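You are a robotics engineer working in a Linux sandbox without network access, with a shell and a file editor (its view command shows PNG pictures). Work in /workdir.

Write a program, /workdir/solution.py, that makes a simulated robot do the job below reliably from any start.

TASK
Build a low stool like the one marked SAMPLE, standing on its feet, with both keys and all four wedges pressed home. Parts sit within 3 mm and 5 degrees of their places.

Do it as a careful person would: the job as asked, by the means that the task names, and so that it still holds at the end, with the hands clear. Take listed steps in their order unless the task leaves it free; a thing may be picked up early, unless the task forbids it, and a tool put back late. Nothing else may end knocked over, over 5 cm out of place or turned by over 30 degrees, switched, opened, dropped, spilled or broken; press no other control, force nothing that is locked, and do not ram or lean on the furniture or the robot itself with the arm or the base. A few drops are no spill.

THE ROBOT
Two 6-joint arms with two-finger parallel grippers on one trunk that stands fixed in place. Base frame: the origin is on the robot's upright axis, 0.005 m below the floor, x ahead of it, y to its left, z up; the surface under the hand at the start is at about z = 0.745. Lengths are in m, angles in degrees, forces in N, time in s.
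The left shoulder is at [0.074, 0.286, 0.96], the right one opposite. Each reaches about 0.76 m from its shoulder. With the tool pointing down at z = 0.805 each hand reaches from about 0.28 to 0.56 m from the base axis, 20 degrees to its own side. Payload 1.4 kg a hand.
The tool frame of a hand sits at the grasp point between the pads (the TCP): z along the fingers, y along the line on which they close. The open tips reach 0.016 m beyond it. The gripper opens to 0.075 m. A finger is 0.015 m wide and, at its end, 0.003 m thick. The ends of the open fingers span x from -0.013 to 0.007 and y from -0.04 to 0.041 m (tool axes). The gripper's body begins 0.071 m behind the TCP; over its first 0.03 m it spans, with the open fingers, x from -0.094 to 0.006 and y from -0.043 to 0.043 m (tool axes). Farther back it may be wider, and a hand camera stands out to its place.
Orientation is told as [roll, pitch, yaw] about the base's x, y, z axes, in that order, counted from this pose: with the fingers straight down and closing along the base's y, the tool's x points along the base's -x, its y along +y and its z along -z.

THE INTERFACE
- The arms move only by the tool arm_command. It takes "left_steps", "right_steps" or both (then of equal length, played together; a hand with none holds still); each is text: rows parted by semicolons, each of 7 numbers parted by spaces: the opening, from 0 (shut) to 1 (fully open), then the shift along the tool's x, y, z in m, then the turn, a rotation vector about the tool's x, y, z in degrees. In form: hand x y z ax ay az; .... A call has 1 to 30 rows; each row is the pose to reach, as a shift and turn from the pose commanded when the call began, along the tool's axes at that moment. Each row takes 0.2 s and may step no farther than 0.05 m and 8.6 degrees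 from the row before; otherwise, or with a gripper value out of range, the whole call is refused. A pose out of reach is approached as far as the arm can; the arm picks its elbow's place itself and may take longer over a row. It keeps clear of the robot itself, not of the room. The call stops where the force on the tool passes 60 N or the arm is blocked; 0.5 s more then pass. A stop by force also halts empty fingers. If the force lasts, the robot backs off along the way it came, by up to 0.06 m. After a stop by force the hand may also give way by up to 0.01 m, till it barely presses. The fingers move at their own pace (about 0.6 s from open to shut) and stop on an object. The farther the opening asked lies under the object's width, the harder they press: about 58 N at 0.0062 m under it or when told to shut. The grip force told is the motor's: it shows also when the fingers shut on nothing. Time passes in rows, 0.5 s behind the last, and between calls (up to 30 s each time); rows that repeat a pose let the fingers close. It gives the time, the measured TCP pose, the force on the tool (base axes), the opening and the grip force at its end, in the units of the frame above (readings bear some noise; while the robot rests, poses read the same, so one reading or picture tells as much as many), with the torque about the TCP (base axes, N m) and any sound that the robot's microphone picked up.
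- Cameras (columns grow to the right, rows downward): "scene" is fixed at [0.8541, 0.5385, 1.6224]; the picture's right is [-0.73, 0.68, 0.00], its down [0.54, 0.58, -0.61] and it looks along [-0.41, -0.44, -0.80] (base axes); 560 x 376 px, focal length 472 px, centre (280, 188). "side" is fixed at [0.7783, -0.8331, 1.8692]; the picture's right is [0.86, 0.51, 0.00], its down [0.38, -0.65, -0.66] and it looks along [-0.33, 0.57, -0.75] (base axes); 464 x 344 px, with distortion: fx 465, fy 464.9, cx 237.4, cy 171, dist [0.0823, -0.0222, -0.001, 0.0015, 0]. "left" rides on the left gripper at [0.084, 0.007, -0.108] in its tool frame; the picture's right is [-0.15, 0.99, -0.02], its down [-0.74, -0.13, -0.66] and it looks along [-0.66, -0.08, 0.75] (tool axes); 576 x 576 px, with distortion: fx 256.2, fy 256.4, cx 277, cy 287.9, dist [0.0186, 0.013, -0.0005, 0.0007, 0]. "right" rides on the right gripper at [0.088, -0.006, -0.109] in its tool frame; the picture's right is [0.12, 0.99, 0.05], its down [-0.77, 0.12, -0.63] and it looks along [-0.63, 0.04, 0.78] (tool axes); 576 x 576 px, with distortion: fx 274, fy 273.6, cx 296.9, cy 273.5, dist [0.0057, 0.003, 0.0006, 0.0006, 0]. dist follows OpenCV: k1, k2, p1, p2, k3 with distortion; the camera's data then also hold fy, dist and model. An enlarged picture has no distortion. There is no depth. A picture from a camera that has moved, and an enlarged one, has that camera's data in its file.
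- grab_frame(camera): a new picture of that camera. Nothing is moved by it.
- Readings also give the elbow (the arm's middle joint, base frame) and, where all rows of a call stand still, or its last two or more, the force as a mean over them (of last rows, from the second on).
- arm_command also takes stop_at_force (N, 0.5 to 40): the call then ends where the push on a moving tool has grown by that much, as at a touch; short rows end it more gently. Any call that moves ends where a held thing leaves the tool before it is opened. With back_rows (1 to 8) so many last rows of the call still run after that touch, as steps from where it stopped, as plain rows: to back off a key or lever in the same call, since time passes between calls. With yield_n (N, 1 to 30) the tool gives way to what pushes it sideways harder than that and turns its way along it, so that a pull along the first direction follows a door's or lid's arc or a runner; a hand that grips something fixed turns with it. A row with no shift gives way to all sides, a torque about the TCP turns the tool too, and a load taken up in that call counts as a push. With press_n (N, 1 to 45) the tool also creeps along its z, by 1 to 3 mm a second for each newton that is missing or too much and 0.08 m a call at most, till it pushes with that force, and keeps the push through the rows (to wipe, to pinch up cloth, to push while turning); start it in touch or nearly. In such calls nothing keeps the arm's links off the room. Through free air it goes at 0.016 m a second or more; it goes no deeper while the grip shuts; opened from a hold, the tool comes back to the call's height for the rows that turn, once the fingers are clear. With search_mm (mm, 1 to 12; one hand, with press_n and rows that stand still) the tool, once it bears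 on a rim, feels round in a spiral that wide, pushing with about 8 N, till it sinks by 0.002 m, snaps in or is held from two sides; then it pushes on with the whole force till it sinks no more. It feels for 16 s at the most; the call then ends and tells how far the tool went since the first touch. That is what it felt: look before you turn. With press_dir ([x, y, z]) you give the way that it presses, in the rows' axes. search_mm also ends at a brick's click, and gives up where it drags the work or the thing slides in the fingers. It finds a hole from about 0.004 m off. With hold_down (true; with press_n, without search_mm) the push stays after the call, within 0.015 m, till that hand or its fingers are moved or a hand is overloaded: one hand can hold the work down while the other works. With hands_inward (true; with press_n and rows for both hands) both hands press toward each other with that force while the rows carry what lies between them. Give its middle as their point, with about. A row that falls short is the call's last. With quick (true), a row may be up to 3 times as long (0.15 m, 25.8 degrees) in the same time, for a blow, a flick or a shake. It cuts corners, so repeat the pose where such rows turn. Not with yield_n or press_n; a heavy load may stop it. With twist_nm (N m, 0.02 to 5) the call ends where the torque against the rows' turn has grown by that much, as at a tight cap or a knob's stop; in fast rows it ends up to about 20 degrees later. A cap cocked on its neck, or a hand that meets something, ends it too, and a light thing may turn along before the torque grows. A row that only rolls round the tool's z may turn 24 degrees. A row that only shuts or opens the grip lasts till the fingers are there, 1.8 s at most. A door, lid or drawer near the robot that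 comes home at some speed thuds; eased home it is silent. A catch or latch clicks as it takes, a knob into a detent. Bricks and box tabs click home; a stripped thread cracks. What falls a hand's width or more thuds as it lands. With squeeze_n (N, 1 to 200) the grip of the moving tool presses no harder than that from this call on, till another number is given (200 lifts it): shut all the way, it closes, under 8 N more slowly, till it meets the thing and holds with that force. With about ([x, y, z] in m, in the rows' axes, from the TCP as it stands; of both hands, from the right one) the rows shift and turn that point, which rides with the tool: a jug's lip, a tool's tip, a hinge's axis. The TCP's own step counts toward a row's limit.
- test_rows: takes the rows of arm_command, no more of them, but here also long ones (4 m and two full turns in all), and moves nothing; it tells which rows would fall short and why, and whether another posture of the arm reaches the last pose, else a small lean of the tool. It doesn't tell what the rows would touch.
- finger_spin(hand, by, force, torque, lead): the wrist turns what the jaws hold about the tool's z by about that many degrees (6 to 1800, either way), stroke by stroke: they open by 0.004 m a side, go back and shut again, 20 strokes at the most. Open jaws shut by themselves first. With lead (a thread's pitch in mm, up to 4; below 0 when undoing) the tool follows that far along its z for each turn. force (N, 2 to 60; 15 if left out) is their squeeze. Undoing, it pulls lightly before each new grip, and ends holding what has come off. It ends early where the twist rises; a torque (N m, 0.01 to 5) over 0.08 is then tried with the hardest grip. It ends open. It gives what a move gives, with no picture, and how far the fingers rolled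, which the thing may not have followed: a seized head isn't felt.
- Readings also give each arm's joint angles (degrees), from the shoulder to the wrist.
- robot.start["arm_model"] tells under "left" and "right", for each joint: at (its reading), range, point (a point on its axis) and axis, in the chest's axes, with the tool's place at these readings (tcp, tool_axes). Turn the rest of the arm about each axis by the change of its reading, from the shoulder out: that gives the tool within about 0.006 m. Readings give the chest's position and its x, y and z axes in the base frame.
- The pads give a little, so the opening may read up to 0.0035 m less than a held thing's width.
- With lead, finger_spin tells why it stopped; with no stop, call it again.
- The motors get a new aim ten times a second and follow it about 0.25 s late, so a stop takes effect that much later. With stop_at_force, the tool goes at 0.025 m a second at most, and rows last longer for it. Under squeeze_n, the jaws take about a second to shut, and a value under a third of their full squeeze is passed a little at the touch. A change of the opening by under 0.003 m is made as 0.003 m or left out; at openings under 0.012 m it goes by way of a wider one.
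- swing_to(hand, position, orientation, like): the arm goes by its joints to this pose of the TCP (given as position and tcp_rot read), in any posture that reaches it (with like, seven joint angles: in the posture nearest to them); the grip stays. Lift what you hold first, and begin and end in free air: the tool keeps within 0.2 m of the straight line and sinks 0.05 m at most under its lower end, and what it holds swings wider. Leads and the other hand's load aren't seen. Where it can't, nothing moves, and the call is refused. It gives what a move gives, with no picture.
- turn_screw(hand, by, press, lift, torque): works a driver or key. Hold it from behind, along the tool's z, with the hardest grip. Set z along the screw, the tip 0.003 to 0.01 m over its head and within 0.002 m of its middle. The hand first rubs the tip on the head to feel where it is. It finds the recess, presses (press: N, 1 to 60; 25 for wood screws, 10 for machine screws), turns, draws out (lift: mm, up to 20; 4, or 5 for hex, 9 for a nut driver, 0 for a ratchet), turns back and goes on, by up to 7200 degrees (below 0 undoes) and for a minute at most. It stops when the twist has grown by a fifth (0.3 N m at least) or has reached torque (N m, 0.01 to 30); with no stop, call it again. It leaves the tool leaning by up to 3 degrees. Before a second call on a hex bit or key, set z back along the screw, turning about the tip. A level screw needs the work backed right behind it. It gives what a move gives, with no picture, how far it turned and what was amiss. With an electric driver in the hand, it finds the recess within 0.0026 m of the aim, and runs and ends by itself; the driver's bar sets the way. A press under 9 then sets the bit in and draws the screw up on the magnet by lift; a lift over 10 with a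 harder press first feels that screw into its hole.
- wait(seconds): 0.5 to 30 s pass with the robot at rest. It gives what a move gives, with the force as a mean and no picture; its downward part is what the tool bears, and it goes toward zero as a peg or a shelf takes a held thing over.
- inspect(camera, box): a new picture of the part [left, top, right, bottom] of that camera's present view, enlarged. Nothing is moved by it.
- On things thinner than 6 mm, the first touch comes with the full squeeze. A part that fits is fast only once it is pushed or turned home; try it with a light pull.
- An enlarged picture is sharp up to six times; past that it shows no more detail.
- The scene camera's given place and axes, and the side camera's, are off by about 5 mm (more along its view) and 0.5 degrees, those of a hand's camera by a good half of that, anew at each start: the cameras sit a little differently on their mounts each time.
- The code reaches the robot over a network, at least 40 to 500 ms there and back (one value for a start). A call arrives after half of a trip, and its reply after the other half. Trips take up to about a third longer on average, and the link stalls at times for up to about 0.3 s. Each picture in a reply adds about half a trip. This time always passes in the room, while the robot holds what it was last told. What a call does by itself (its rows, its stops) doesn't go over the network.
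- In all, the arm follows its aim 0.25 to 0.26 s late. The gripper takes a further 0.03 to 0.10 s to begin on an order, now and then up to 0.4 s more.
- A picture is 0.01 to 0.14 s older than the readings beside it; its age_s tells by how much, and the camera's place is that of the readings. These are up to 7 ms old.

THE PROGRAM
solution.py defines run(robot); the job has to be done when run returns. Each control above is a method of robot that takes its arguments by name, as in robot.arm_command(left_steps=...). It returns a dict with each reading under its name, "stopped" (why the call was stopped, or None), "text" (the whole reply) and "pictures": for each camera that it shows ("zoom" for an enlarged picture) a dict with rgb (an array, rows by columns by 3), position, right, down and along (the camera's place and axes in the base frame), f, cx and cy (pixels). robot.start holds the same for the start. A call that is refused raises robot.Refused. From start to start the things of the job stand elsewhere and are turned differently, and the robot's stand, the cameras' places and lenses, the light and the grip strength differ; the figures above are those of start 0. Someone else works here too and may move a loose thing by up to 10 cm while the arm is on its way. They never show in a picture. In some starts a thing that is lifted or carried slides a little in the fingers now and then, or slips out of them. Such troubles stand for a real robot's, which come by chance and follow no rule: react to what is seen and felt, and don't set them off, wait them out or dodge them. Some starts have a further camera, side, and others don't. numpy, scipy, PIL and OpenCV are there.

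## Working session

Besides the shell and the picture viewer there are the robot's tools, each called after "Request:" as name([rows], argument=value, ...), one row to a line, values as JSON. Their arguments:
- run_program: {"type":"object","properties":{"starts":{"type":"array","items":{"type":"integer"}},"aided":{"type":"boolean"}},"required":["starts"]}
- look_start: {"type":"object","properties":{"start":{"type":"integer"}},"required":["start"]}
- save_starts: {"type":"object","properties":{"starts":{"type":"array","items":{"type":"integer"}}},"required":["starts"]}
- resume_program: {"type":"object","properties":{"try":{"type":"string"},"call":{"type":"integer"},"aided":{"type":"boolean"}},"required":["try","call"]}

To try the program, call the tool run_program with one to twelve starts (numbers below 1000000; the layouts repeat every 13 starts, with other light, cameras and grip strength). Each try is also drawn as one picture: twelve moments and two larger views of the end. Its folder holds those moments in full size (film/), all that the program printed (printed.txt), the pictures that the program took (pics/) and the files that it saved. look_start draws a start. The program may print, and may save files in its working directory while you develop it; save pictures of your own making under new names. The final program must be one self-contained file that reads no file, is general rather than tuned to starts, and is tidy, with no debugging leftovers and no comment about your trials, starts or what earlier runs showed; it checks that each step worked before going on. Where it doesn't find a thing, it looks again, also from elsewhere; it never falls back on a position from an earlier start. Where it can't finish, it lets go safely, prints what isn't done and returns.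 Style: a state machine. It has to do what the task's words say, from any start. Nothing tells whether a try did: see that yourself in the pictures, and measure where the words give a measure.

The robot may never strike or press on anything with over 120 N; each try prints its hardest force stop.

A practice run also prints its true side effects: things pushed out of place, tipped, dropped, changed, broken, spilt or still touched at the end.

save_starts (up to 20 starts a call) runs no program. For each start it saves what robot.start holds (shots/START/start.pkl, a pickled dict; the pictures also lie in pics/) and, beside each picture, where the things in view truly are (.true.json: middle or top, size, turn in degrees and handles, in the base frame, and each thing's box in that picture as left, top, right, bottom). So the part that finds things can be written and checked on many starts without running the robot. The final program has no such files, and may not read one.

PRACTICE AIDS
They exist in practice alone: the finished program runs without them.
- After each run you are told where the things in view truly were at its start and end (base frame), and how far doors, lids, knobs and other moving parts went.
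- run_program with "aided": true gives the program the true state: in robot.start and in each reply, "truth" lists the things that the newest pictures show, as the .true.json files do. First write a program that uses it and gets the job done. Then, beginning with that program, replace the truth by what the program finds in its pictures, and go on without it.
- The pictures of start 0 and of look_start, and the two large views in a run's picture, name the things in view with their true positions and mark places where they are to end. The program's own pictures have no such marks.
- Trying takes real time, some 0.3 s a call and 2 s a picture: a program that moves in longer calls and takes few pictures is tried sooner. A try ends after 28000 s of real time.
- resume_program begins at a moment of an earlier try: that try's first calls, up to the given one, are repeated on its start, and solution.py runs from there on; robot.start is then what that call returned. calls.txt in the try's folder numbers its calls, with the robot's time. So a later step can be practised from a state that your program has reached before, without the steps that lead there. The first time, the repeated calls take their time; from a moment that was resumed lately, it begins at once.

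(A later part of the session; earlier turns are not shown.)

```bash
cd /workdir && cat src/h_plan.py
```

```text
# ----------------------------------------------------------------------------
# Choosing grasps, the building site and places to put parts aside
# ----------------------------------------------------------------------------

PAD = np.array([0.0015, 0.0, 0.010])
SPARE = 66  # how many millimetres the first end is drawn out till the second one stands
MOVE = 2.5  # the cost of putting a part down and taking it up again


def both_ways(*values):
    return sorted({sign * value for value in values for sign in (1, -1)})


# For each kind: the axis on which the fingers close, the width there, and the pads' places with their costs.
PINCHES = {
    "foot": [(0, 42, [((0, y, 7), (y / 45) ** 2) for y in both_ways(0, 20, 40, 60)])],
    "board": [(1, 56, [((x, 0, 7), (x / 45) ** 2) for x in both_ways(0, 25, 50, 75, 120)])],
    "stretcher": [(1, 24, [((x, 0, 20), (x / 60) ** 2) for x in both_ways(0, 25, 50, 70, 125)])],
    "end": [(0, 20, [((0, y, 90), (y / 45) ** 2) for y in both_ways(0, 25, 48)])],
    "key": [(1, 10, [((0, 0, 55), 0.0)]), (0, 16.5, [((0, 0, 57), 1.0)])],
    "wedge": [(0, 19, [((0, 0, 28), 0.0)]), (1, 6.6, [((0, 0, 31), 6.0)])],
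}
TILTS = (-30, -15, 0, 8, 16, 24, 32, 40, 46, 52)

Grasps = collections.namedtuple("Grasps", "T width cost")
Plan = collections.namedtuple("Plan", "arm flip grasp width opening way")


def make_grasps(kind, scale):
    """Tool poses in an upright part's frame, with the widths between the pads and the costs."""
    found, finger = [], finger_shape(1)
    for axis, width, places in PINCHES[kind]:
        for (point, cost), side, tilt in itertools.product(places, (0, 180), TILTS):
            T = tool_pose(np.array(point) * scale / 1000, side + 90 * (axis == 0), tilt) @ pose(-PAD)
            rise = max(0.0025 - apply(T, finger.corners)[:, 2].min(), 0)
            found.append((lifted(T, rise), width * scale / 1000, cost + (tilt / 32) ** 2))
    return Grasps(*map(np.array, zip(*found)))


def make_pokes(kind, scale):
    """Tool poses in a key's or wedge's frame that put the shut fingertips on its head."""
    found = []
    for yaw, tilt, x in itertools.product((0, 90, 180, 270), TILTS, (0, -3, 3)):
        tip = (0.0015 + 0.0055 * np.sign(tilt), 0, 0.016)
        T = tool_pose((x * scale / 1000, 0, SHAPES[kind].high[2] * scale), yaw, tilt) @ pose(np.negative(tip))
        found.append((T, 0.0, (x / 6) ** 2 + (tilt / 32) ** 2))
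    return Grasps(*map(np.array, zip(*found)))


class Slot:
    """A place in the stool, in millimetres, with the offsets along which its part comes."""

    def __init__(self, kind, place, *offsets, lean=0.0):
        self.kind, self.place, self.offsets, self.part = kind, np.array(place, float), np.array(offsets, float), None
        self.lean, self.pushes, self.snapped = lean, 0, False

    def home(self, scale):
        return pose(self.place * scale / 1000, rot(Y, self.lean))

    def way(self, scale):
        return np.array([self.home(scale) @ pose(offset * scale / 1000) for offset in self.offsets])


def make_slots():
    """The stool's places in the order of building."""
    return ([Slot("foot", (x, 0, 0), (0, 0, 40), (0, 0, 0)) for x in (-95, 95)]
            + [Slot("end", (-95, 0, 24), (0, 0, 35), (0, 0, 0)),
               Slot("stretcher", (0, 0, 56), (6, 0, 10), (-SPARE, 0, 0)),
               Slot("end", (95, 0, 24), (0, 0, 35), (-24, 0, 0), (0, 0, 0))]
            + [Slot("key", (109.8 * side, 0, 59.6), (0, 0, 44), (0, 0, 24), lean=3.6 * side) for side in (-1, 1)]
            + [Slot("board", (0, y, 134), (0, 0, 32), (0, 0, 0)) for y in (-34, 34)]
            + [Slot("wedge", (x, y, 138), (0, 0, 24), (0, 0, 0)) for x in (-95, 95) for y in (-34, 34)])


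def flat_poses(x, y, z, yaw):
    poses = np.tile(np.eye(4), (len(x), 1, 1))
    poses[:, :3, :3] = Rotation.from_rotvec(np.outer(yaw, Z), degrees=True).as_matrix()
    poses[:, 0, 3], poses[:, 1, 3], poses[:, 2, 3] = x, y, z
    return poses


def patch(low, high):
    """Points that cover a rectangle on the bench."""
    x, y = np.meshgrid(*(np.linspace(a, b, int((b - a) / 0.015) + 2) for a, b in zip(low[:2], high[:2])))
    return np.column_stack([x.ravel(), y.ravel(), np.zeros(x.size)])


def plan_gaps(points, poses, solids):
    """For each pose, how far the points stay from some solids as seen from above."""
    cell, origin = 0.002, WORK_AREA[0] - 0.2
    grid = np.ones(((WORK_AREA[1] + 0.2 - origin) / cell).astype(int)[::-1], np.uint8)
    for shape, size, T in solids:
        corners = (apply(T, shape.corners * size)[:, :2] - origin) / cell
        cv2.fillConvexPoly(grid, cv2.convexHull(corners.round().astype(np.int32)), 0)
    moved = points @ poses[:, :2, :3].transpose(0, 2, 1) + poses[:, None, :2, 3]
    return lookup(cv2.distanceTransform(grid, cv2.DIST_L2, 5), (moved - origin) / cell).min(1) * cell


class Planner:
    def __init__(self, rig, parts, edge):
        self.rig, self.scene, self.parts, self.edge = rig, rig.scene, parts, edge
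        self.slots = make_slots()
        racked = np.mean([part.world()[:3, 3] for part in parts if part.kind not in LOOSE], axis=0)
        self.holder, self.builder = (rig.arms[hand] for hand in (HANDS if racked[1] < 0 else HANDS[::-1]))
        across = [apply(inv(edge) @ T, shape.corners * size)[:, 0] for shape, size, T in rig.things()]
        self.span = np.concatenate(across).min() - 0.03, np.concatenate(across).max() + 0.08
        self.stool = self.scene.add(Node("stool", rig.bench, np.eye(4)), 0, 0)
        self.holding = []
        self._grasps = {}

    @property
    def site(self):
        return self.stool.world()

    def grasps(self, kind):
        key = kind, round(self.scene.scale, 3)
        if key not in self._grasps:
            self._grasps[key] = make_grasps(*key)
        return self._grasps[key]

    def solid(self, kind, T):
        return Solid(SHAPES[kind], self.scene.scale, T)

    def arms_for(self, kind):
        return [self.builder] if kind in ("end", "stretcher") else [self.builder, self.holder]

    # -- grasps --------------------------------------------------------------

    def opening_for(self, arm, start, grasp, width, obstacles):
        """How far to open the fingers to come down freely on a grasp, or None."""
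        path = inverse(arm.hand, np.array([lifted(start @ grasp, h) for h in (0, 0.012, 0.025, 0.045)]))
        for slack in (0.02, 0.012):
            opening = min(width + slack, FULL_OPENING)
            if self.rig.room(arm, path, opening, obstacles, limit=0.003).min() > 0.002:
                return opening
        return None

    def choose(self, kind, start, way, arms, obstacles, wary=()):
        """The easiest plan to take a part, either way round, from a pose along a way; None if there is none.

        The arm stays clear of the obstacles, and well clear of the wary ones."""
        grasps, options = self.grasps(kind), []
        for arm, flip in itertools.product(arms, (np.eye(4), HALF_TURN)):
            poses = np.array([start @ flip, lifted(start @ flip, 0.045), *way])
            strains = strain(arm.hand, poses[:, None] @ grasps.T)
            costs = grasps.cost + strains[:2].max(0) + strains[2:].max(0)
            options += [(costs[g], arm, flip, grasps.T[g], grasps.width[g]) for g in np.flatnonzero(np.isfinite(costs))]
        best = np.inf, None
        for cost, arm, flip, grasp, width in sorted(options, key=lambda option: option[0])[:150]:
            path = inverse(arm.hand, way @ grasp)
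            if cost < best[0] and self.rig.room(arm, path, width + 0.008, obstacles, limit=0.002).min() > 0.001:
                opening = self.opening_for(arm, start @ flip, grasp, width, [*obstacles, *wary, self.solid(kind, start)])
                gap = min(clearances(body, wary, 0.05).min() for body, _ in arm.bodies(path, width + 0.02))
                if opening and gap > 0.012 and cost + 40 * (0.05 - gap) < best[0]:
                    best = cost + 40 * (0.05 - gap), Plan(arm, flip, grasp, width, opening, way)
        return best[1]

    def poke(self, kind, way, obstacles):
        """The easiest plan to press a key or wedge along a way with the shut fingertips, or None."""
        pokes = make_pokes(kind, self.scene.scale)
        options = [(cost, arm, T) for arm in self.rig.arms.values()
                   for cost, T in zip(pokes.cost + strain(arm.hand, way[:, None] @ pokes.T).max(0), pokes.T) if np.isfinite(cost)]
        for _, arm, T in sorted(options, key=lambda option: option[0]):
            if self.rig.room(arm, inverse(arm.hand, way @ T), 0.0, obstacles, limit=0.003).min() > 0.0025:
                return Plan(arm, np.eye(4), T, 0.0, 0.0, way)
        return None

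    def hand_costs(self, arm, grasps, poses, obstacles, slack):
        """The costs of grasps, infinite where the hand alone would touch obstacles at one of a part's poses."""
        costs = grasps.cost.copy()
        for width in np.unique(grasps.width):
            own = np.flatnonzero(grasps.width == width)
            for body, extra in arm.hand_bodies((poses[:, None] @ grasps.T[own]).reshape(-1, 4, 4), width + slack):
                gaps = np.minimum(clearances(body, obstacles, 0.006), heights(body) - self.rig.floor()) - extra
                costs[own[gaps.reshape(len(poses), -1).min(0) < 0.0015]] = np.inf
        return costs

    def taking_costs(self, arm, kind, start, obstacles):
        grasps, poses = self.grasps(kind), np.array([start, lifted(start, 0.02), lifted(start, 0.045)])
        return (self.hand_costs(arm, grasps, poses, obstacles + [self.solid(kind, start)], 0.012)
                + strain(arm.hand, poses[::2, None] @ grasps.T).max(0))

    def twins(self, kind):
        """For each grasp, the one that it becomes when the part is turned by half a turn."""
        T = self.grasps(kind).T
        return np.abs((HALF_TURN @ T)[:, None] - T).sum((2, 3)).argmin(1)

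    # -- the stages of the job, as they should come --------------------------

    def built(self, slot, site):
        """The solids of the stool just before a slot is filled."""
        scale, count = self.scene.scale, self.slots.index(slot)
        drawn = pose(-SPARE * scale / 1000 * X) if count in (3, 4) else np.eye(4)
        return [self.solid(other.kind, site @ (drawn if other.place[0] <= 0 else np.eye(4)) @ other.home(scale))
                for other in self.slots[:count]]

    def supply(self, kind, parts):
        """The parts of a kind in the order of their use, which begins on the holder's side."""
        shoulder = self.holder.links[0].T
        return sorted((part for part in parts if part.kind == kind), key=lambda part: distance(part.world(), shoulder))

    def waiting(self, slot, layout, part=None):
        """The solids around the stool just before a slot is filled, with the parts lying as a layout tells."""
        kinds = {other.kind for other in self.slots[self.slots.index(slot):]}
        return self.rig.things(self.parts) + [self.solid(other.kind, T) for other, T in layout.items()
                                              if other.kind in kinds and other is not part]

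    def hold(self, end, obstacles):
        """A plan for the holder to take the first end where it stands and draw it out."""
        drawn = shifted(end, -SPARE * self.scene.scale / 1000 * self.site[:3, 0])
        return self.choose("end", end, np.array([end, drawn]), [self.holder], obstacles)

    def delivery(self, part, start, slot, layout):
        """A plan that would take a part from a pose into a slot when its turn comes, or None."""
        scale = self.scene.scale
        obstacles = self.waiting(slot, layout, part) + self.built(slot, self.site)
        way = self.site @ slot.way(scale)
        wary = self.holding if slot in self.slots[3:5] else []
        return self.choose(part.kind, start, way, self.arms_for(part.kind), obstacles, wary)

    # -- the site ------------------------------------------------------------

    def zone(self):
        """The rectangle, in the stool's frame, that building needs."""
        return np.array([(-141 - SPARE, -82, 0), (130, 82, 100)]) * self.scene.scale / 1000

    def on_bench(self, points, poses):
        """For each pose, how far the points lie within the bench's known part."""
        local = inv(self.edge) @ poses
        x, y = np.moveaxis(points @ local[:, :2, :3].transpose(0, 2, 1) + local[:, None, :2, 3], 2, 0)
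        return np.minimum.reduce([y, x - self.span[0], self.span[1] - x]).min(1)

    def sites(self, layout):
        """Poses for the stool, the easiest first, judged by the arms' reach."""
        scale, floor = self.scene.scale, self.rig.floor()
        x, y, yaw = (axis.ravel() for axis in np.meshgrid(np.arange(0.2, 0.65, 0.015), np.arange(-0.3, 0.31, 0.015), np.arange(0, 360, 10)))
        sites = flat_poses(x, y, floor, yaw)
        feet = np.vstack([patch(*np.array([(x - 21, -82), (x + 21, 82)]) * scale / 1000) for x in (-95 - SPARE, 95)])
        sites = sites[self.on_bench(feet, sites) > 0]
        fixed = self.rig.things([part for part in self.parts if part.kind in LOOSE])
        room = np.minimum(self.on_bench(feet, sites) + 0.012, plan_gaps(patch(*self.zone()), sites, fixed))
        sites, costs = sites[room > 0.015], 0.05 / room[room > 0.015]

        def reach(arm, tools, own):
            """At each site, the least cost among some sequences of tool poses."""
            usable = np.flatnonzero(np.isfinite(own))
            totals = [(own[usable] + strain(arm.hand, part[:, None, None] @ tools[:, usable]).max(1)).min(1, initial=np.inf)
                      for part in np.array_split(sites, len(sites) // 300 + 1)]
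            return np.concatenate(totals)

        origin = pose(floor * Z)
        for slot in sorted(self.slots, key=lambda slot: -slot.place[2]):
            grasps, way = self.grasps(slot.kind), slot.way(scale)
            tools, kin = way[[0, -1], None] @ grasps.T, self.supply(slot.kind, layout)
            if slot.kind not in LOOSE:
                kin = kin[[other for other in self.slots if other.kind == slot.kind].index(slot):]
            around = {part: T for part, T in layout.items() if part in kin or part.kind != slot.kind}
            options = []
            for arm in self.arms_for(slot.kind):
                placing = self.hand_costs(arm, grasps, origin @ way, self.built(slot, origin), 0.008)
                taking = np.min([self.taking_costs(arm, slot.kind, layout[part], self.waiting(slot, around, part))
                                 for part in (kin if slot.kind in LOOSE else kin[:1])], axis=0)
                taking = np.minimum(taking, taking[self.twins(slot.kind)]) - grasps.cost
                options.append(reach(arm, tools, placing + (np.minimum(taking, MOVE) if slot.kind in LOOSE else taking)))
            costs = costs + np.min(options, axis=0)
            if slot is self.slots[2]:
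                way = np.array([lifted(way[-1], 0.045), shifted(way[-1], -SPARE * scale / 1000 * X)])
                costs += reach(self.holder, way[:, None] @ grasps.T, grasps.cost)
            if slot.kind == "key":
                pokes, way = make_pokes("key", scale), np.array([lifted(slot.home(scale), h) for h in (0.045, 0)])
                own = self.hand_costs(self.builder, pokes, origin @ way, self.built(slot, origin), 0.0)
                costs += np.min([reach(arm, way[:, None] @ pokes.T, own) for arm in self.rig.arms.values()], axis=0)
            sites, costs = sites[np.isfinite(costs)], costs[np.isfinite(costs)]
            if DEBUG>1: print("   ",slot.kind,slot.place,len(sites))
            if not len(sites):
                return []
        for part, T in layout.items():
            if part.kind in ("board", "stretcher"):
                costs += MOVE * (plan_gaps(patch(*self.zone()), sites, [self.solid(part.kind, T)]) < 0.02)
        if DEBUG: print('sites',len(sites),np.sort(costs)[:5])
        return sites[np.argsort(costs)]

    def choose_site(self):
        """Settle on the easiest site at which the whole job can be played through."""
        layout = {part: part.world() for part in self.parts}
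        tried = []
        for site in self.sites(layout):
            if len(tried) < 40 and all(distance(site, T) > 0.025 or angle_between(site, T) > 15 for T in tried):
                tried.append(site)
                self.stool.T = lifted(site, -self.rig.floor())
                if self.rehearse(dict(layout)):
                    return site
        return None

    def rehearse(self, layout):
        scale, racked = self.scene.scale, {part: T for part, T in layout.items() if part.kind not in LOOSE}
        end = self.site @ self.slots[2].home(scale)
        hold = self.hold(end, self.waiting(self.slots[2], racked))
        if hold is None:
            return False
        self.holding = self.holder.solids(inverse(self.holder.hand, hold.way[-1] @ hold.grasp), hold.width)
        for slot in self.slots:
            kin = self.supply(slot.kind, racked)
            if kin:
                part = next((part for part in kin if self.delivery(part, racked[part], slot, racked)), None)
                if DEBUG and not part: print('  no delivery',slot.kind,slot.place)
                if part is None:
                    return False
                del racked[part]
        placed = {}
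        for _ in range(12):
            if len(placed) == 2 and not self.unready(layout):
                return True
            move = self.next_move(layout, placed)
            if move is None:
                if DEBUG: print('  stuck',[p.kind for p in self.unready(layout)],len(placed))
                return False
            part, slot, plan = move
            layout[part] = plan.way[-1]
            if DEBUG: print('  move',part.kind,plan.arm.hand,'slot' if slot else 'aside',plan.way[-1][:2,3].round(2),round(yaw_of(plan.way[-1])),'tilt',round(180-tilt_of(plan.grasp)),'at',apply(plan.grasp,PAD)*1000); getattr(self,'log',[]).append((part,plan.way[-1]))
            if slot:
                placed[part] = slot
        return False

    # -- readying the loose parts --------------------------------------------

    def zone_solid(self):
        return Solid(Shape([box(*(self.zone().T.ravel() * 1000))], creases=False), 1.0, self.site)

    def goals(self, kind):
        return [slot for slot in self.slots if slot.kind == kind and slot.part is None]

    def is_ready(self, part, T, layout):
        """Whether a board or stretcher lying at a pose is off the site and can later be taken from there."""
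        outline = patch(SHAPES[part.kind].low * self.scene.scale, SHAPES[part.kind].high * self.scene.scale)
        return (plan_gaps(outline, T[None], [self.zone_solid()])[0] > 0.012
                and all(self.delivery(part, T, slot, layout) for slot in self.goals(part.kind)))

    def unready(self, layout):
        return [part for part, T in layout.items() if part.kind in ("board", "stretcher") and not self.is_ready(part, T, layout)]

    def next_move(self, layout, placed):
        """The next (part, slot or None, plan) that clears the site or sets a foot on it; None if there is none."""
        for part in sorted(self.unready(layout), key=lambda part: part.kind != "stretcher"):
            plan = self.aside(part, layout, self.goals(part.kind))
            if plan:
                return part, None, plan
        feet = [part for part in layout if part.kind == "foot" and part not in placed]
        slots = [slot for slot in self.slots[:2] if slot not in placed.values()]
        for slot, part in itertools.product(slots, feet):
            way, others = self.site @ slot.way(self.scene.scale), self.waiting(self.slots[0], layout, part)
            if clearances(self.solid("foot", way[-1:]), others, 0.01)[0] > 0.008:
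                plan = self.choose("foot", layout[part], way, self.arms_for("foot"), others)
                if plan:
                    return part, slot, plan
        for part in feet:
            plan = self.aside(part, layout, slots)
            if plan:
                return part, None, plan
        return None

    def aside(self, part, layout, slots):
        """A plan that puts a part where it can later be taken to its slot, or a step nearer to that."""
        scale, kind, random = self.scene.scale, part.kind, np.random.default_rng(2)
        grasps, arms = self.grasps(kind), [self.builder, self.holder]
        others = self.waiting(self.slots[0], layout, part)
        outline = patch(SHAPES[kind].low * scale, SHAPES[kind].high * scale)
        x, y, yaw = random.uniform((0.2, -0.75, 0), (0.7, 0.75, 360), (12000, 3)).T
        spots = flat_poses(x, y, self.rig.floor(), yaw)
        room = np.minimum(plan_gaps(outline, spots, others), self.on_bench(outline, spots) + 0.005)
        spots, room = spots[room > 0.018][:2500], room[room > 0.018][:2500]
        off_site = plan_gaps(outline, spots, [self.zone_solid()])
        crowding = 0.05 / np.minimum(room, 0.08)
        lying = [grasps.cost + strain(arm.hand, lifted(spots, 0.045)[:, None] @ grasps.T) for arm in arms]
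        bring = np.min([(costs + self.taking_costs(arm, kind, layout[part], others)).min(1) for arm, costs in zip(arms, lying)], axis=0)
        onward = []
        for slot in slots:
            way, options = self.site @ slot.way(scale), []
            for arm in self.arms_for(kind):
                placing = self.hand_costs(arm, grasps, way, self.built(slot, self.site) + self.holding * (kind == "stretcher"), 0.008)
                options.append((lying[arms.index(arm)] + placing + strain(arm.hand, way[:, None] @ grasps.T).max(0)).min(1))
            onward.append(np.min(options, axis=0))
        if kind == "foot":
            direct = np.min(onward, axis=0) + crowding
        else:
            direct = np.where(off_site > 0.022, np.max(onward, axis=0) + crowding + 0.05 / np.maximum(off_site, 0.01), np.inf)
        by_relay = crowding + np.min([(costs + (costs + direct[:, None]).min(0)).min(1) for costs in lying], axis=0)
        for final, costs in ((True, bring + direct), (False, bring + by_relay)):
            for index in np.argsort(costs)[:25]:
                spot = spots[index]
                if np.isfinite(costs[index]) and (kind == "foot" or not final or self.is_ready(part, spot, layout)):
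                    plan = self.choose(kind, layout[part], np.array([lifted(spot, 0.04), spot]), arms, others)
                    if plan:
                        return plan
        return None
```

```bash
cd /workdir && cat src/j_job.py
```

```text
# ----------------------------------------------------------------------------
# The job
# ----------------------------------------------------------------------------

# Where the left hand looks round, as x, y, z, yaw and tilt; the right one mirrors it.
TOUR = ((0.35, 0.36, 1.0, -40, 5), (0.42, 0.32, 0.98, -85, 25), (0.48, 0.12, 0.97, -35, 35),
        (0.36, 0.05, 0.96, 5, -10), (0.4, 0.05, 0.96, 60, 20), (0.4, 0.42, 0.97, 0, 10))
# For keys and wedges: how far the hole's rim lies above their place, and the axis along which they fit closely.
HOLES = {"key": (33.4, Y), "wedge": (14, X)}


class Job:
    """A state machine: each state is a method that returns the next one."""

    def __init__(self, robot):
        self.rig = Rig(robot)
        self.scene = self.rig.scene
        self.finder = Finder(self.rig)
        self.hands = Hands(self.rig)
        self.parts = self.finder.parts
        self.planner = None

    def run(self, state):
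        while state:
            if DEBUG: DEBUG.state(self, state)
            state = state()

    # -- taking stock --------------------------------------------------------

    def survey(self):
        """Find all things with the fixed cameras, then let each hand look round and learn where it truly is."""
        rig, finder = self.rig, self.finder
        for arm in rig.arms.values():
            self.hands.rest(arm, 0)
        views = [rig.picture(name) for name in (*rig.fixed_cameras, *HANDS)]
        groups = [[finder.sample], [finder.end_rack], [finder.key_rack], self.parts[:len(LOOSE)]]
        for view in views[:len(rig.fixed_cameras)]:
            for group in groups:
                finder.find(group, view)
        report = rig.fit(views)
        if DEBUG: DEBUG.looked(self.hands, views, report, [])
        for view in views:
            for group in groups:
                finder.find(group, view)
        for arm in rig.arms.values():
            for x, y, z, yaw, tilt in TOUR:
                rig.travel(arm, tool_pose((x, y * arm.side, z), yaw * arm.side, tilt))
                view = rig.picture(arm.hand)
                report = rig.fit([view])
                if DEBUG: DEBUG.looked(self.hands, [view], report, [max((p for p in report if p in self.parts), key=lambda p: report[p][1])] if set(report)&set(self.parts) else []); print('      scale %.4f floor %.1f'%(self.scene.scale,rig.floor()*1000),np.degrees(self.scene.values[arm.errors]),(inv(arm.mount)@arm.camera.T)[:3,3]*1000,np.sqrt(np.diag(self.scene.cov)[arm.camera.slot[:3]])*1000)
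                for group in groups:
                    finder.find(group, view)
            self.hands.rest(arm)
        self.planner = Planner(rig, self.parts, finder.near_edge(views[:len(rig.fixed_cameras)]))
        return self.choose_site

    def choose_site(self):
        if self.planner.choose_site() is None:
            raise Setback("no site")
        return self.clear_site

    def layout(self):
        return {part: part.world() for part in self.parts}

    def offset(self, part, T):
        """Where a part is against a pose, in that pose's axes."""
        return (inv(T) @ part.world())[:3, 3]

    # -- feet ----------------------------------------------------------------

    def clear_site(self):
        """Move one part off the site or one foot onto it."""
        planner, slots = self.planner, self.planner.slots
        placed = {slot.part: slot for slot in slots[:2] if slot.part}
        if len(placed) == 2 and not planner.unready(self.layout()):
            return self.stand_first_end
        move = planner.next_move(self.layout(), placed)
        if move is None:
            raise Setback("the site can't be cleared")
        part, slot, plan = move
        if DEBUG: DEBUG.plan(part, plan)
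        self.hands.fetch(part, plan)
        self.hands.put_down(plan.arm, plan.way[-1])
        if slot and distance(part.world(), plan.way[-1]) < 0.008:
            slot.part = part
        return self.clear_site

    # -- the frame -----------------------------------------------------------

    def fetch_for(self, slot, way, wary=()):
        """Fetch a part that can go along a way into a slot; return the arm that has it."""
        planner = self.planner
        used = [other.part for other in planner.slots]
        for part in planner.supply(slot.kind, [part for part in self.parts if part not in used]):
            plan = planner.choose(slot.kind, part.world(), way, planner.arms_for(slot.kind), self.rig.things([part]), wary)
            if plan:
                if DEBUG: DEBUG.plan(part, plan)
                self.hands.fetch(part, plan)
                return plan.arm
        raise Setback("no %s can be brought to its place" % slot.kind)

    def set_end(self, slot, foot, wary=()):
        """Lower an end into a foot and keep hold of it."""
        hands, scale = self.hands, self.scene.scale

        def home(height=0):
            return foot.world() @ hands.mm(0, 0, 24 + height)

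        arm = self.fetch_for(slot, home() @ inv(slot.home(scale)) @ slot.way(scale), wary)
        end, mouth = arm.load, home()[:3, 3]
        hands.carry(arm, home(38), [foot])
        for _ in range(3):
            hands.line_up(arm, lambda: home(22), [foot], mouth)
            hands.bring(arm, home(10), step=0.003)
            if self.offset(end, home())[2] < 0.0135:
                hands.bring(arm, home(1.5), step=0.005)
                hands.unsettle(foot, 1)
                hands.watch([arm], [end, foot])
                if self.offset(end, home())[2] < 0.006:
                    return arm
        raise Setback("the end doesn't go into its foot")

    def stand_first_end(self):
        hands, slots = self.hands, self.planner.slots
        foot = slots[0].part
        arm = self.set_end(slots[2], foot)
        end = arm.load
        hands.bring(arm, foot.world() @ hands.mm(0, 0, 23), step=0.003)
        hands.release(arm, foot, hands.mm(0, 0, 24), (0.3, 0.3, 0.1), (0.2, 1.2, 0.3))
        hands.unsettle(foot, 1.5)
        hands.withdraw(arm)
        hands.watch([arm], [end])
        slots[2].part = end
        return self.hold_first_end

    def upright(self, slot, x=0.0, height=0.0):
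        """A slot's pose at the site, shifted along the stool and upward."""
        return self.home(slot) @ self.hands.mm(x, 0, height)

    def hold_first_end(self):
        """The holder takes the first end and draws it out, with its foot, to make room for the second."""
        hands, planner = self.hands, self.planner
        foot, end = planner.slots[0].part, planner.slots[2].part
        plan = planner.hold(end.world(), self.rig.things([end]))
        if plan is None:
            raise Setback("the first end can't be held")
        if DEBUG: DEBUG.plan(end, plan)
        hands.take(end, plan)
        hands.bring(plan.arm, self.upright(planner.slots[2], 0, 2), self.upright(planner.slots[2], -SPARE, 2), step=0.008)
        hands.towed[foot] = end
        hands.watch([plan.arm], [end], hands.middle(end), 0.22)
        return self.fit_stretcher

    def fit_stretcher(self):
        hands, planner, scale = self.hands, self.planner, self.scene.scale
        slot, end, holder = planner.slots[3], planner.slots[2].part, planner.holder

        def home(out=0, height=0):
            return end.world() @ hands.mm(95 + out, 0, 32 + height)

        arm = self.fetch_for(slot, np.array([home(SPARE + 6, 10), home()]), self.rig.partner(planner.builder))
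        stretcher, mouth = arm.load, (end.world() @ hands.mm(10, 0, 54))[:3, 3]
        hands.carry(arm, home(SPARE + 10, 10))
        hands.watch([holder], [end], mouth, 0.2)
        for _ in range(3):
            hands.line_up(arm, lambda: home(62), [end], mouth, helpers=[holder])
            hands.bring(arm, home(42), step=0.003)
            hands.watch([arm, holder], [stretcher, end])
            if DEBUG: print('   stretcher',self.offset(stretcher, home())*1000,arm.force,holder.force)
            if self.offset(stretcher, home())[0] < 0.048 * scale:
                break
        else:
            raise Setback("the stretcher doesn't go into the first end")
        for _ in range(4):
            hands.bring(arm, home(-3), step=0.004)
            hands.watch([arm, holder], [stretcher, end])
            if DEBUG: print('   stretcher',self.offset(stretcher, home())*1000,arm.force,holder.force)
            if self.offset(stretcher, home())[0] < 0.002:
                break
        else:
            raise Setback("the stretcher doesn't go home in the first end")
        self.rig.relax(arm)
        sagging = hands.mm(0, 0, 54) @ pose(R=rot(Y, 2)) @ hands.mm(95, 0, -22)
        hands.release(arm, end, sagging, (1, 1.5, 2), (0.5, 1.3, 1.2))
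        hands.withdraw(arm, 0.06)
        hands.unsettle(end, 1)
        hands.watch([arm, holder], [stretcher], hands.middle(stretcher), 0.3)
        slot.part = stretcher
        return self.level_stretcher

    def level_stretcher(self):
        """The holder leans the first end back till the stretcher's free tip is a little above its final height."""
        hands, slots, holder = self.hands, self.planner.slots, self.planner.holder
        end, stretcher = slots[2].part, slots[3].part
        for _ in range(4):
            level, tip = self.upright(slots[3], -SPARE, 3), hands.mm(141, 0, 22)
            point = (level @ tip)[:3, 3]
            self.rig.settle(holder, level @ inv(end.T @ stretcher.T), 0.002, point)
            self.scene.loosen(stretcher, 0.3, 0.3)
            hands.watch([holder], [stretcher], point, 0.25)
            miss = (stretcher.world() @ tip)[:3, 3] - point
            if DEBUG: print('   tip miss',miss*1000)
            if -0.002 < miss[2] < 0.004 and np.linalg.norm(miss) < 0.006:
                return self.fit_second_end
        raise Setback("the stretcher can't be held level")

    def fit_second_end(self):
        """Stand the second end in its foot, slide it over the stretcher's tip and push the frame together."""
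        rig, hands, planner, scale = self.rig, self.hands, self.planner, self.scene.scale
        slots, holder = planner.slots, planner.holder
        first, stretcher = slots[2].part, slots[3].part

        def home(out):
            T = stretcher.world()
            x, y, _ = (T @ hands.mm(95, 0, 0))[:3, 3]
            return flat_pose(x, y, 0, yaw_of(T)) @ hands.mm(out, 0, 0) @ pose((T @ hands.mm(141, 0, -31.5))[2, 3] * Z)

        arm = self.set_end(slots[4], slots[1].part, rig.partner(planner.builder))
        second, tip = arm.load, (stretcher.world() @ hands.mm(141, 0, 22))[:3, 3]
        hands.towed[slots[1].part] = second
        for _ in range(3):
            hands.line_up(arm, lambda: home(61), [stretcher], tip)
            hands.bring(arm, home(40), step=0.003)
            hands.watch([arm, holder], [stretcher, second])
            if DEBUG: print('   second',self.offset(second, home(0))*1000,arm.force,holder.force)
            if self.offset(second, home(0))[0] < 0.047 * scale:
                break
        else:
            raise Setback("the second end doesn't go over the stretcher")
        self.close_frame(1.5, 2, 0.004)
        self.close_frame(0, 4, 0.001)
        self.close_frame(-1, 0, 0.001)
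        slots[4].part, hands.towed = second, {}
        self.scene.loosen(planner.stool, (4, 4, 0), (0, 0, 2))
        for slot, hand in ((slots[2], holder), (slots[4], arm)):
            hands.release(hand, planner.stool, slot.home(scale), (2, 0.4, 0.1), (0.2, 1.2, 0.8))
        for slot in slots[:2]:
            self.scene.reset(slot.part, planner.stool, slot.home(scale), (2, 0.6, 0.01), (0.01, 0.01, 1))
        self.scene.reset(stretcher, planner.stool, slots[3].home(scale), (0.01, 0.01, 0.3), (0.5, 0.2, 0.01))
        for hand in (holder, arm):
            hands.withdraw(hand)
        hands.watch([arm, holder], [first, second, stretcher], hands.middle(stretcher), 0.35)
        if DEBUG: print('   gaps',self.offset(first, self.home(slots[2]))*1000,self.offset(second, self.home(slots[4]))*1000)
        return self.next_step

    def close_frame(self, height, force, step):
        """Push both ends against the stretcher's shoulders, their feet a little ahead."""
        hands, planner, goals = self.hands, self.planner, {}
        for arm, slot, side in ((planner.holder, planner.slots[2], 1), (planner.builder, planner.slots[4], -1)):
            mortise = self.upright(slot, 0, 54 + height)
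            T = mortise @ pose(R=rot(Y, -side)) @ hands.mm(0, 0, -54)
            goals[arm] = hands.tool_for(arm, T), arm.yielding(side * force * mortise[:3, 0], mortise[:3, 3])
        self.rig.glide_both(goals, step)
        if DEBUG: print('   closed',[a.force for a in goals],[np.degrees(rotvec(inv(planner.site)@a.load.world())) for a in goals])

    def home(self, slot, host=None):
        """A slot's pose at the site or, more closely, on the part that fills another slot."""
        scale = self.scene.scale
        return (self.planner.site if host is None else host.part.world() @ inv(host.home(scale))) @ slot.home(scale)

    # -- keys, boards and wedges ---------------------------------------------

    def jolt(self):
        """Allow that the stool has slid on the bench and that its joints have worked."""
        self.hands.unsettle(self.planner.stool, 1.5)
        for slot in self.planner.slots:
            if slot.part and slot.kind != "stretcher":
                self.scene.loosen(slot.part, (0.4, 0.15, 0.1), (0.1, 0.3, 0.2))

    def seat(self, slot):
        """A key's place on the stretcher, or a wedge's on its end."""
        slots = self.planner.slots
        return self.home(slot, slots[3 if slot.kind == "key" else 2 if slot.place[0] < 0 else 4])

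    def start_pin(self):
        """Start a key or wedge in its hole: tilted, one edge of its tip dips in and is slid against the wall."""
        rig, hands, planner, scale = self.rig, self.hands, self.planner, self.scene.scale
        slot = self.next_slot()
        rim, tight = HOLES[slot.kind]
        end = planner.slots[2 if slot.place[0] < 0 else 4]
        host = (planner.slots[3] if slot.kind == "key" else end).part

        def at(height, aside=0.0, tilt=0.0):
            gap = self.offset(end.part, self.home(end, planner.slots[3]))[0] / 2 * (slot.kind == "key")
            return self.seat(slot) @ pose(gap * X) @ hands.mm(*height * Z + aside * tight) @ pose(R=rot(np.cross(Z, tight), tilt))

        def has_room(T, slack=0.0):
            q = inverse(arm.hand, hands.tool_for(arm, T))
            return leeway(q) > 2 and rig.room(arm, [q], arm.gripped + slack, rig.things())[0] > 0.001

        arm = self.fetch_for(slot, np.array([at(height) for height in slot.offsets[:, 2]]))
        pin, mouth = arm.load, at(rim)[:3, 3]
        hands.carry(arm, at(rim + 16) @ hands.mm(6 * np.sign(slot.lean), 0, 0), [host])
        tilts = [next((side * tilt for tilt in (11, 8, 5) if has_room(at(rim - 5, 0, side * tilt))), 2 * side) for side in (1, -1)]
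        for tilt in sorted(tilts, key=abs, reverse=True) * 3:
            side = np.sign(tilt)
            self.jolt()
            hands.line_up(arm, lambda: at(rim + 5, -2.5 * side, tilt), [host], mouth)
            if DEBUG: print('   lined up',tilt,self.offset(pin, at(rim))*1000,arm.force)
            wall = 2 * side * planner.site[:3, :3] @ tight
            steps = ((-2.5, -2.5, 0 * Z), (-2, 0.5, wall - Z), (-0.7, 0.5, wall - Z), (-6, 0.5, wall - 2 * Z))
            hands.bring(arm, *[at(rim + height, aside * side, tilt) for height, aside, _ in steps], step=0.001,
                        forces=[force for _, _, force in steps])
            if DEBUG: print('   slid',self.offset(pin, at(rim))*1000,arm.force)
            hands.bring(arm, at(rim - 8), step=0.005, forces=[-4 * Z])
            if DEBUG: print('   straight',self.offset(pin, at(rim))*1000,arm.force)
            rig.relax(arm)
            self.jolt()
            hands.unsettle(pin, 0.5)
            hands.watch([arm], [host, pin], mouth)
            if DEBUG: print('   seen',self.offset(pin, at(rim))*1000,arm.force)
            if self.offset(pin, at(rim))[2] < -0.003:
                break
        else:
            raise Setback("the %s doesn't go into its hole" % slot.kind)
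        deepest = min(itertools.takewhile(lambda height: has_room(at(height - 1), 0.008), range(27, -1, -3)), default=27)
        if deepest:
            rig.sink(arm, mouth, hands.tool_for(arm, at(deepest))[2, 3], 10)
            rig.relax(arm)
        else:
            self.drive(arm, slot, pin, arm.tool.T[2, 3])
        hands.release(arm, planner.stool, inv(planner.site) @ pin.world(), (1, 0.5, 1.5), (1.5, 2, 1), 0.01)
        hands.withdraw(arm, 0.03)
        self.jolt()
        hands.examine(arm, pin)
        if DEBUG: print('   pin',self.offset(pin, self.seat(slot))*1000,np.degrees(rotvec(inv(self.seat(slot))@pin.world())))
        slot.part = pin
        return self.next_step

    def drive(self, arm, slot, pin, level):
        """Press a key just past its place, or a wedge till it snaps; the tool bears on it from a level on."""
        rig, point = self.rig, self.hands.middle(pin)
        proud = self.offset(pin, self.seat(slot))[2]
        if DEBUG: print('   proud %.1f'%(proud*1000))
        if slot.kind == "key":
            beyond = 0.0012 if arm.load or proud < 0.005 else -0.001
            level = rig.sink(arm, point, level - proud - beyond, 9 + 6 * max(slot.pushes - 1, 0))
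        else:
            level = rig.sink(arm, point, level - proud, 6)
            slot.snapped = rig.press(arm, point, (15, 25, 33, 40, 46, 52))
        slot.pushes += 1
        rig.relax(arm)
        return level

    def drive_pin(self):
        """Press on the head of a key or wedge that stands proud, with the shut fingertips."""
        rig, hands, planner = self.rig, self.hands, self.planner
        slot = self.proud_pins()[0]
        pin, length = slot.part, SHAPES[slot.kind].high[2] * self.scene.scale

        def under_head(height):
            return pose(apply(pin.world(), length * Z) + (height - length) * Z, planner.site[:3, :3])

        depth = self.offset(pin, self.seat(slot))[2] + 0.001
        plan = planner.poke(slot.kind, np.array([under_head(h) for h in (0.02, 0, -depth)]), rig.things([pin]))
        if plan is None:
            raise Setback("the %s's head can't be reached" % slot.kind)
        if DEBUG: DEBUG.plan(pin, plan)
        arm, error = plan.arm, 0.0
        hands.make_room(arm)
        arm.grip = 0.0
        rig.travel(arm, under_head(0.02) @ plan.grasp)
        hands.watch([arm], [pin])
        while slot in self.proud_pins():
            if slot.pushes > 6:
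                raise Setback("the %s doesn't go home" % slot.kind)
            rig.glide(arm, under_head(0.004) @ plan.grasp)
            rig.settle(arm, under_head(0.004) @ plan.grasp, 0.0012)
            touching = (under_head(0) @ plan.grasp)[2, 3] + error
            level = self.drive(arm, slot, pin, touching)
            pin.T = pin.T @ pose(min(level - touching, 0) * Z)
            self.scene.loosen(pin, (0.5, 0.2, 2), (0.5, 1.5, 0.5))
            rig.glide(arm, under_head(0.025) @ plan.grasp)
            self.jolt()
            hands.examine(arm, pin)
            error = level - (under_head(0) @ plan.grasp)[2, 3]
            if DEBUG: print('   pin',self.offset(pin, self.seat(slot))*1000,np.degrees(rotvec(inv(self.seat(slot))@pin.world())),'error %.1f'%(1000*error))
        hands.withdraw(arm, 0.02)
        return self.next_step

    def next_slot(self):
        return next((slot for slot in self.planner.slots if slot.part is None), None)

    def proud_pins(self):
        """The slots whose key or wedge isn't home yet."""
        def is_proud(slot):
            height = self.offset(slot.part, self.seat(slot))[2]
            return height > 0.0 if slot.kind == "key" else not slot.snapped and (slot.pushes < 2 or height > 0.0006)

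        return [slot for slot in self.planner.slots if slot.kind in HOLES and slot.part and is_proud(slot)]

    def next_step(self):
        slot = self.next_slot()
        if self.proud_pins():
            return self.drive_pin
        return self.finish if slot is None else self.lay_board if slot.kind == "board" else self.start_pin

    def lay_board(self):
        hands, planner, scale = self.hands, self.planner, self.scene.scale
        slot = self.next_slot()
        ends = [planner.slots[index].part for index in (2, 4)]

        def home(height=0):
            a, b = ((end.world() @ hands.mm(0, slot.place[1], 110 + height))[:3, 3] for end in ends)
            return flat_pose(*(a + b) / 2, math.degrees(math.atan2(*(b - a)[1::-1])))

        def proud():
            return max((inv(home()) @ board.world() @ hands.mm(x, 0, 0))[2, 3] for x in (-95, 95))

        arm = self.fetch_for(slot, planner.site @ slot.way(scale))
        board = arm.load
        hands.carry(arm, home(38), ends)
        for _ in range(4):
            hands.line_up(arm, lambda: home(26), ends, [(home(20) @ hands.mm(x, 0, 0))[:3, 3] for x in (-95, 95)])
            hands.bring(arm, home(10), step=0.003)
            self.jolt()
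            hands.unsettle(board, 1.5)
            hands.watch([arm], [board])
            if DEBUG: print('   board',self.offset(board, home())*1000,proud()*1000,arm.force)
            if proud() < 0.016 * scale:
                break
        else:
            raise Setback("the board doesn't go over its tenons")
        hands.bring(arm, home(-3), step=0.003)
        if DEBUG: print('   board',self.offset(board, home())*1000,proud()*1000,arm.force)
        self.rig.relax(arm)
        hands.release(arm, planner.stool, slot.home(scale), (0.5, 0.5, 1.5), (0.5, 1, 0.3), 0.009)
        hands.withdraw(arm)
        self.jolt()
        hands.watch([arm], [board], home()[:3, 3], 0.3)
        if DEBUG: print('   board',self.offset(board, home())*1000,proud()*1000,arm.force)
        slot.part = board
        return self.next_step

    def finish(self):
        for arm in self.rig.arms.values():
            self.hands.rest(arm)
        return None


def run(robot):
    job = Job(robot)
    job.run(job.survey)
```

```bash
cd /workdir && cat exp/dbg.py exp/debug.py exp/x.py off.py ed.py looks.py; ls runs | tail -20
```

```text
def overlay(scene,view,k=1.5):
    im=cv2.resize(view.rgb,None,fx=k,fy=k,interpolation=cv2.INTER_CUBIC)
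    im=(255*(im/255.)**0.8).astype(np.uint8)
    m=scene.marks(view,3.0)
    if len(m):
        o,s=scene.match(view,m,3.0)
        for p,a,b in zip(m.pixel,o,s):
            c=(0,255,0) if abs(a)<1.0 and b>0.2 else (0,120,255) if b<=0.2 else (255,0,255)
            x,y=np.round((p+0.5)*k-0.5).astype(int); im[y,x]=c; im[y,min(x+1,im.shape[1]-1)]=c
    return im
def show(ims,out='m.png',cols=2):
    from PIL import Image
    w=max(i.shape[1] for i in ims);rows=[ims[i:i+cols] for i in range(0,len(ims),cols)]
    W=np.zeros((sum(max(i.shape[0] for i in r) for r in rows),w*min(cols,len(ims)),3),np.uint8);y=0
    for r in rows:
        for j,i in enumerate(r): W[y:y+i.shape[0],j*w:j*w+i.shape[1]]=i
        y+=max(i.shape[0] for i in r)
    Image.fromarray(W).save(out)
def rep(r): return ' '.join('%s:%.2f/%d'%(n.kind,a,b) for n,(a,b) in r.items())


import pickle,time,copy
np.set_printoptions(precision=1,suppress=True,linewidth=190)
KIND={'stool foot':'foot','stool end':'end','stool stretcher':'stretcher','seat board':'board','tusk key':'key','tenon wedge':'wedge'}
import builtins
_log=[]
def print(*a,**k):
    if not _log: _log.append(open('log.txt','w',buffering=1))
    builtins.print(*a,**k,file=_log[0])
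    if LOUD or (a and isinstance(a[0],str) and a[0].startswith(('!!','Not done','Done'))): builtins.print(*a,**k)
LOUD=False
class Spy:
    def __init__(s,robot): s._r=robot; s.start=robot.start; s.Refused=robot.Refused; s.truth=robot.start.get('truth'); s.n=0; s.t=0
    def __getattr__(s,k):
        if k.startswith('__'): raise AttributeError(k)
        def f(**kw):
            r=getattr(s._r,k)(**kw); s.n+=1
            if r.get('truth'): s.truth=r['truth']
            if 'left_position' in r:
                with open('readings.txt','a') as f: f.write('%d %s rows %s '%(s.n,k,[(h[0],kw[h+'_steps'].count(';')+1) for h in HANDS if h+'_steps' in kw])+' '.join('%s p%s F%s w%.1f g%.0f'%(h[0],np.array(r[h+'_position'])*1000,np.array(r.get(h+'_mean force',r[h+'_ft_force'])),r[h+'_width']*1000,r[h+'_grasp_force']) for h in HANDS if h+'_steps' in kw)+'\n')
            if 'heard' in r['text'] and 'heard' not in r: print('KEYS',list(r))
            for l in r['text'].split('\n'):
                if not l.startswith(('time','left_','right_','chest','left joints','right joints','truth')) and 'left_position' in r and l.strip(): print('   >> [%d]'%s.n,l[:200])
            return r
        return f
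class Debug:
    n=0; t0=time.time()
    def __gt__(s,o): return False
    def looked(s,hands,views,report,subjects):
        sc=hands.scene; robot=hands.rig.robot; out=[]
        for n in subjects:
            t='%s %.2f/%d'%(n.kind,*report.get(n,(0,0)))
            if robot.truth and n.shape:
                c=apply(n.world(),n.shape.middle*sc.scale); ts=[x for x in robot.truth if KIND.get(x['name'])==n.kind]
                if ts:
                    x=min(ts,key=lambda x:np.linalg.norm(x['centre']-c)); t+=' e%s z%s t%s'%((c-x['centre'])*1000,np.round(1000*(x['foot_top_z'][0]-s.z0),1),x.get('tilt'))
            out.append(t)
        print('  look %d [%d] %s'%(s.n,robot.n,''.join(v.camera.kind[:2].replace('le','L').replace('ri','R').replace('sc','c').replace('si','s') for v in views)),' | '.join(out),s.inno,'  low:',rep({n:v for n,v in report.items() if v[0]<0.55 and v[1]>5 and n not in subjects}))
        show([np.pad(o,((0,576-o.shape[0]),(0,576-o.shape[1]),(0,0))) for o in (overlay(sc,v,1)[:576,:576] for v in views)],'look%03d.jpg'%s.n,min(3,len(views))); s.n+=1
    def moved(s,rig,node,a,b,after):
        sa,w=a[node]; sb=b.get(node,(0,0))[0]
        if sb>sa+0.04+1.5/w:
            D=inv(after[0][rig.scene.nodes.index(node)])@node.T
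            print('   MOVED',node.kind,'in',node.parent.kind,'%.2f->%.2f/%d'%(sa,sb,w),D[:3,3]*1000,np.degrees(rotvec(D)))
    def plan(s,part,p):
        print(' PLAN',part.kind,p.arm.hand,'at',apply(p.grasp,PAD)*1000,'close','xyz'[np.abs(p.grasp[:3,1]).argmax()],'tilt',round(math.degrees(math.asin(np.clip(-p.grasp[2,0],-1,1)))),'to',p.way[-1][:3,3]*1000,round(yaw_of(p.way[-1])))
    def state(s,job,state):
        robot=job.rig.robot
        print('STATE',state.__name__,'call',robot.n,'real %.0f cpu %.0f'%(time.time()-s.t0,time.process_time()),'scale %.3f floor %.1f'%(job.scene.scale,job.rig.floor()*1000))
        dump(job,state.__name__,'state_%03d.pkl'%robot.n)
def dump(job,name,path):
    class P(pickle.Pickler):
        def persistent_id(s,o):
            if isinstance(o,Spy): return ('robot',)
            for k,v in SHAPES.items():
                if o is v: return ('shape',k)
            if isinstance(o,type) and globals().get(o.__name__) is o and o.__module__==Job.__module__: return ('class',o.__name__)
        def reducer_override(s,o):
            if type(o).__module__==Job.__module__ and not isinstance(o,type):
                if isinstance(o,tuple): return type(o),tuple(o)
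                return object.__new__,(type(o),),o.__dict__
            return NotImplemented
    r=job.rig.robot
    start={k:v for k,v in r.start.items()}
    with open(path,'wb') as f: P(f).dump((job,name,r.n,Debug.n if 0 else DEBUG.n,DEBUG.z0,start))
def load(path,robot):
    class U(pickle.Unpickler):
        def persistent_load(s,p): return robot if p[0]=='robot' else SHAPES[p[1]] if p[0]=='shape' else globals()[p[1]]
    job,name,robot.n,DEBUG.n,DEBUG.z0,robot.start=U(open(path,'rb')).load()
    return job,getattr(job,name)
DEBUG=Debug()
_fit=Rig.fit
def fit(self,views,*a,**k):
    sc=self.scene; v0=sc.values.copy(); P=sc.cov.copy(); cams={n:self.cameras[n].world() for n in HANDS}
    r=_fit(self,views,*a,**k); DEBUG.inno=''
    for n,arm in self.arms.items():
        if any(v.camera is arm.camera for v in views):
            H=np.zeros((6,len(P))); H[range(6),arm.errors]=H[range(6),arm.wander]=1
            d=H@(sc.values-v0); DEBUG.inno+=' %s:chi%.0f'%(n[0],d@np.linalg.solve(H@P@H.T,d))
    return r
Rig.fit=fit
RESUME=None
_run=run
def run(robot):
    robot=Spy(robot); DEBUG.z0=robot.truth[0]['foot_top_z'][0] if robot.truth else 0.74
    if robot.truth and not RESUME: DEBUG.z0=[t for t in robot.truth if t['name']=='seat board'][0]['foot_top_z'][0]; print('true floor',DEBUG.z0,'scale',[t for t in robot.truth if t['name']=='seat board'][0]['size'][0]/.28)
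    try:
        if RESUME:
            job,state=load(RESUME,robot); job.run(state)
        else: _run(robot)
    except Exception as e:
        import traceback; print(traceback.format_exc())
        print('!! CRASH [%d]'%robot.n,repr(e),[f.name for f in traceback.extract_tb(e.__traceback__)][2:])
def cs(self):
    rig=self.rig; pl=self.planner
    for arm in rig.arms.values():
        x,y=np.meshgrid(np.arange(.3,.5,.01),np.arange(-.1,.6,.01)*arm.side); spots=flat_poses(x.ravel(),y.ravel(),rig.floor(),0*x.ravel())
        pts=patch((-.03,-.03),(.05,.03))
        room=np.minimum(plan_gaps(pts,spots,rig.things()),pl.on_bench(pts,spots))
        for i in np.argsort(-room):
            T=tool_pose(spots[i][:3,3],0,15)@pose((-0.007,0,-0.016))
            if min(leeway(inverse(arm.hand,lifted(T,h))) for h in (0,.04))>4 and rig.room(arm,[inverse(arm.hand,lifted(T,.011))],0,rig.things())[0]>0.009: break
        arm.grip=0.1; rig.travel(arm,lifted(T,0.04)); self.hands.watch([arm]); rig.glide(arm,lifted(T,0.012)); self.hands.watch([arm]); arm.trim(.5)
        out=[]
        for h in (8,5,2,-1,-4,-7,-10):
            rig.glide(arm,lifted(T,h/1000),step=.002); out.append(((arm.tool.T[2,3]-T[2,3]+spots[i][2,3]-rig.floor())*1000,arm.force[2]))
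        out=np.array(out); k=out[:,1]>out[0,1]+3.5
        print('!!',arm.hand,'contact at',np.round(np.mean((out[:,0]+(out[:,1]-out[0,1])/4)[k]),1),'F',out[:,1],'scale %.3f floor %.1f true %.1f'%(self.scene.scale,rig.floor()*1000,DEBUG.z0*1000))
        rig.glide(arm,lifted(T,0.05)); self.hands.rest(arm)
Job.choose_site=cs
"""offline helper: load the debug build and a state pickle"""
import os
os.environ['OMP_NUM_THREADS']=os.environ['OPENBLAS_NUM_THREADS']='1'
import sys,runpy,types
def env(path=None):
    src=''.join(open(f).read() for f in sorted(__import__('glob').glob('/workdir/src/?_*.py'))+['/workdir/exp/dbg.py','/workdir/exp/debug.py'])
    g={'__name__':'<run_path>'}; exec(compile(src,'solution.py','exec'),g); g['print']=print
    if path:
        class R: start={}; Refused=Exception
        spy=g['Spy'](R()); g['job'],g['state']=g['load'](path,spy)
    return g
def sub(path, old, new, count=1):
    path='/workdir/src/'+path if '/' not in path else path
    s=open(path).read(); assert old in s, (path, old[:80]); open(path,'w').write(s.replace(old,new,count))
def cut(path, start, stop, new):
    """replace from start up to (not including) stop"""
    path='/workdir/src/'+path if '/' not in path else path
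    s=open(path).read(); a=s.index(start); b=s.index(stop,a) if stop else len(s)
    open(path,'w').write(s[:a]+new+s[b:])
import sys
from PIL import Image
# usage: looks.py run look[:view] ...   -> tiles, 3 per row
d=sys.argv[1]; ims=[]
for k in sys.argv[2:]:
    n,_,v=k.partition(':'); im=Image.open('runs/%s/look%03d.jpg'%(d,int(n)))
    for j in (map(int,v) if v else range(im.width//576)):
        ims.append(im.crop((576*(j%3),576*(j//3),576*(j%3+1),576*(j//3+1))))
M=Image.new('RGB',(576*min(3,len(ims)),576*((len(ims)+2)//3)))
for j,i in enumerate(ims): M.paste(i,(576*(j%3),576*(j//3)))
M.save('m.png')
030_start1
031_start1
032_start1
033_start1
034_start0
034_start10
034_start11
034_start12
034_start2
034_start3
034_start4
034_start5
034_start6
034_start7
034_start8
034_start9
035_start0
035_start10
035_start11
035_start9
```

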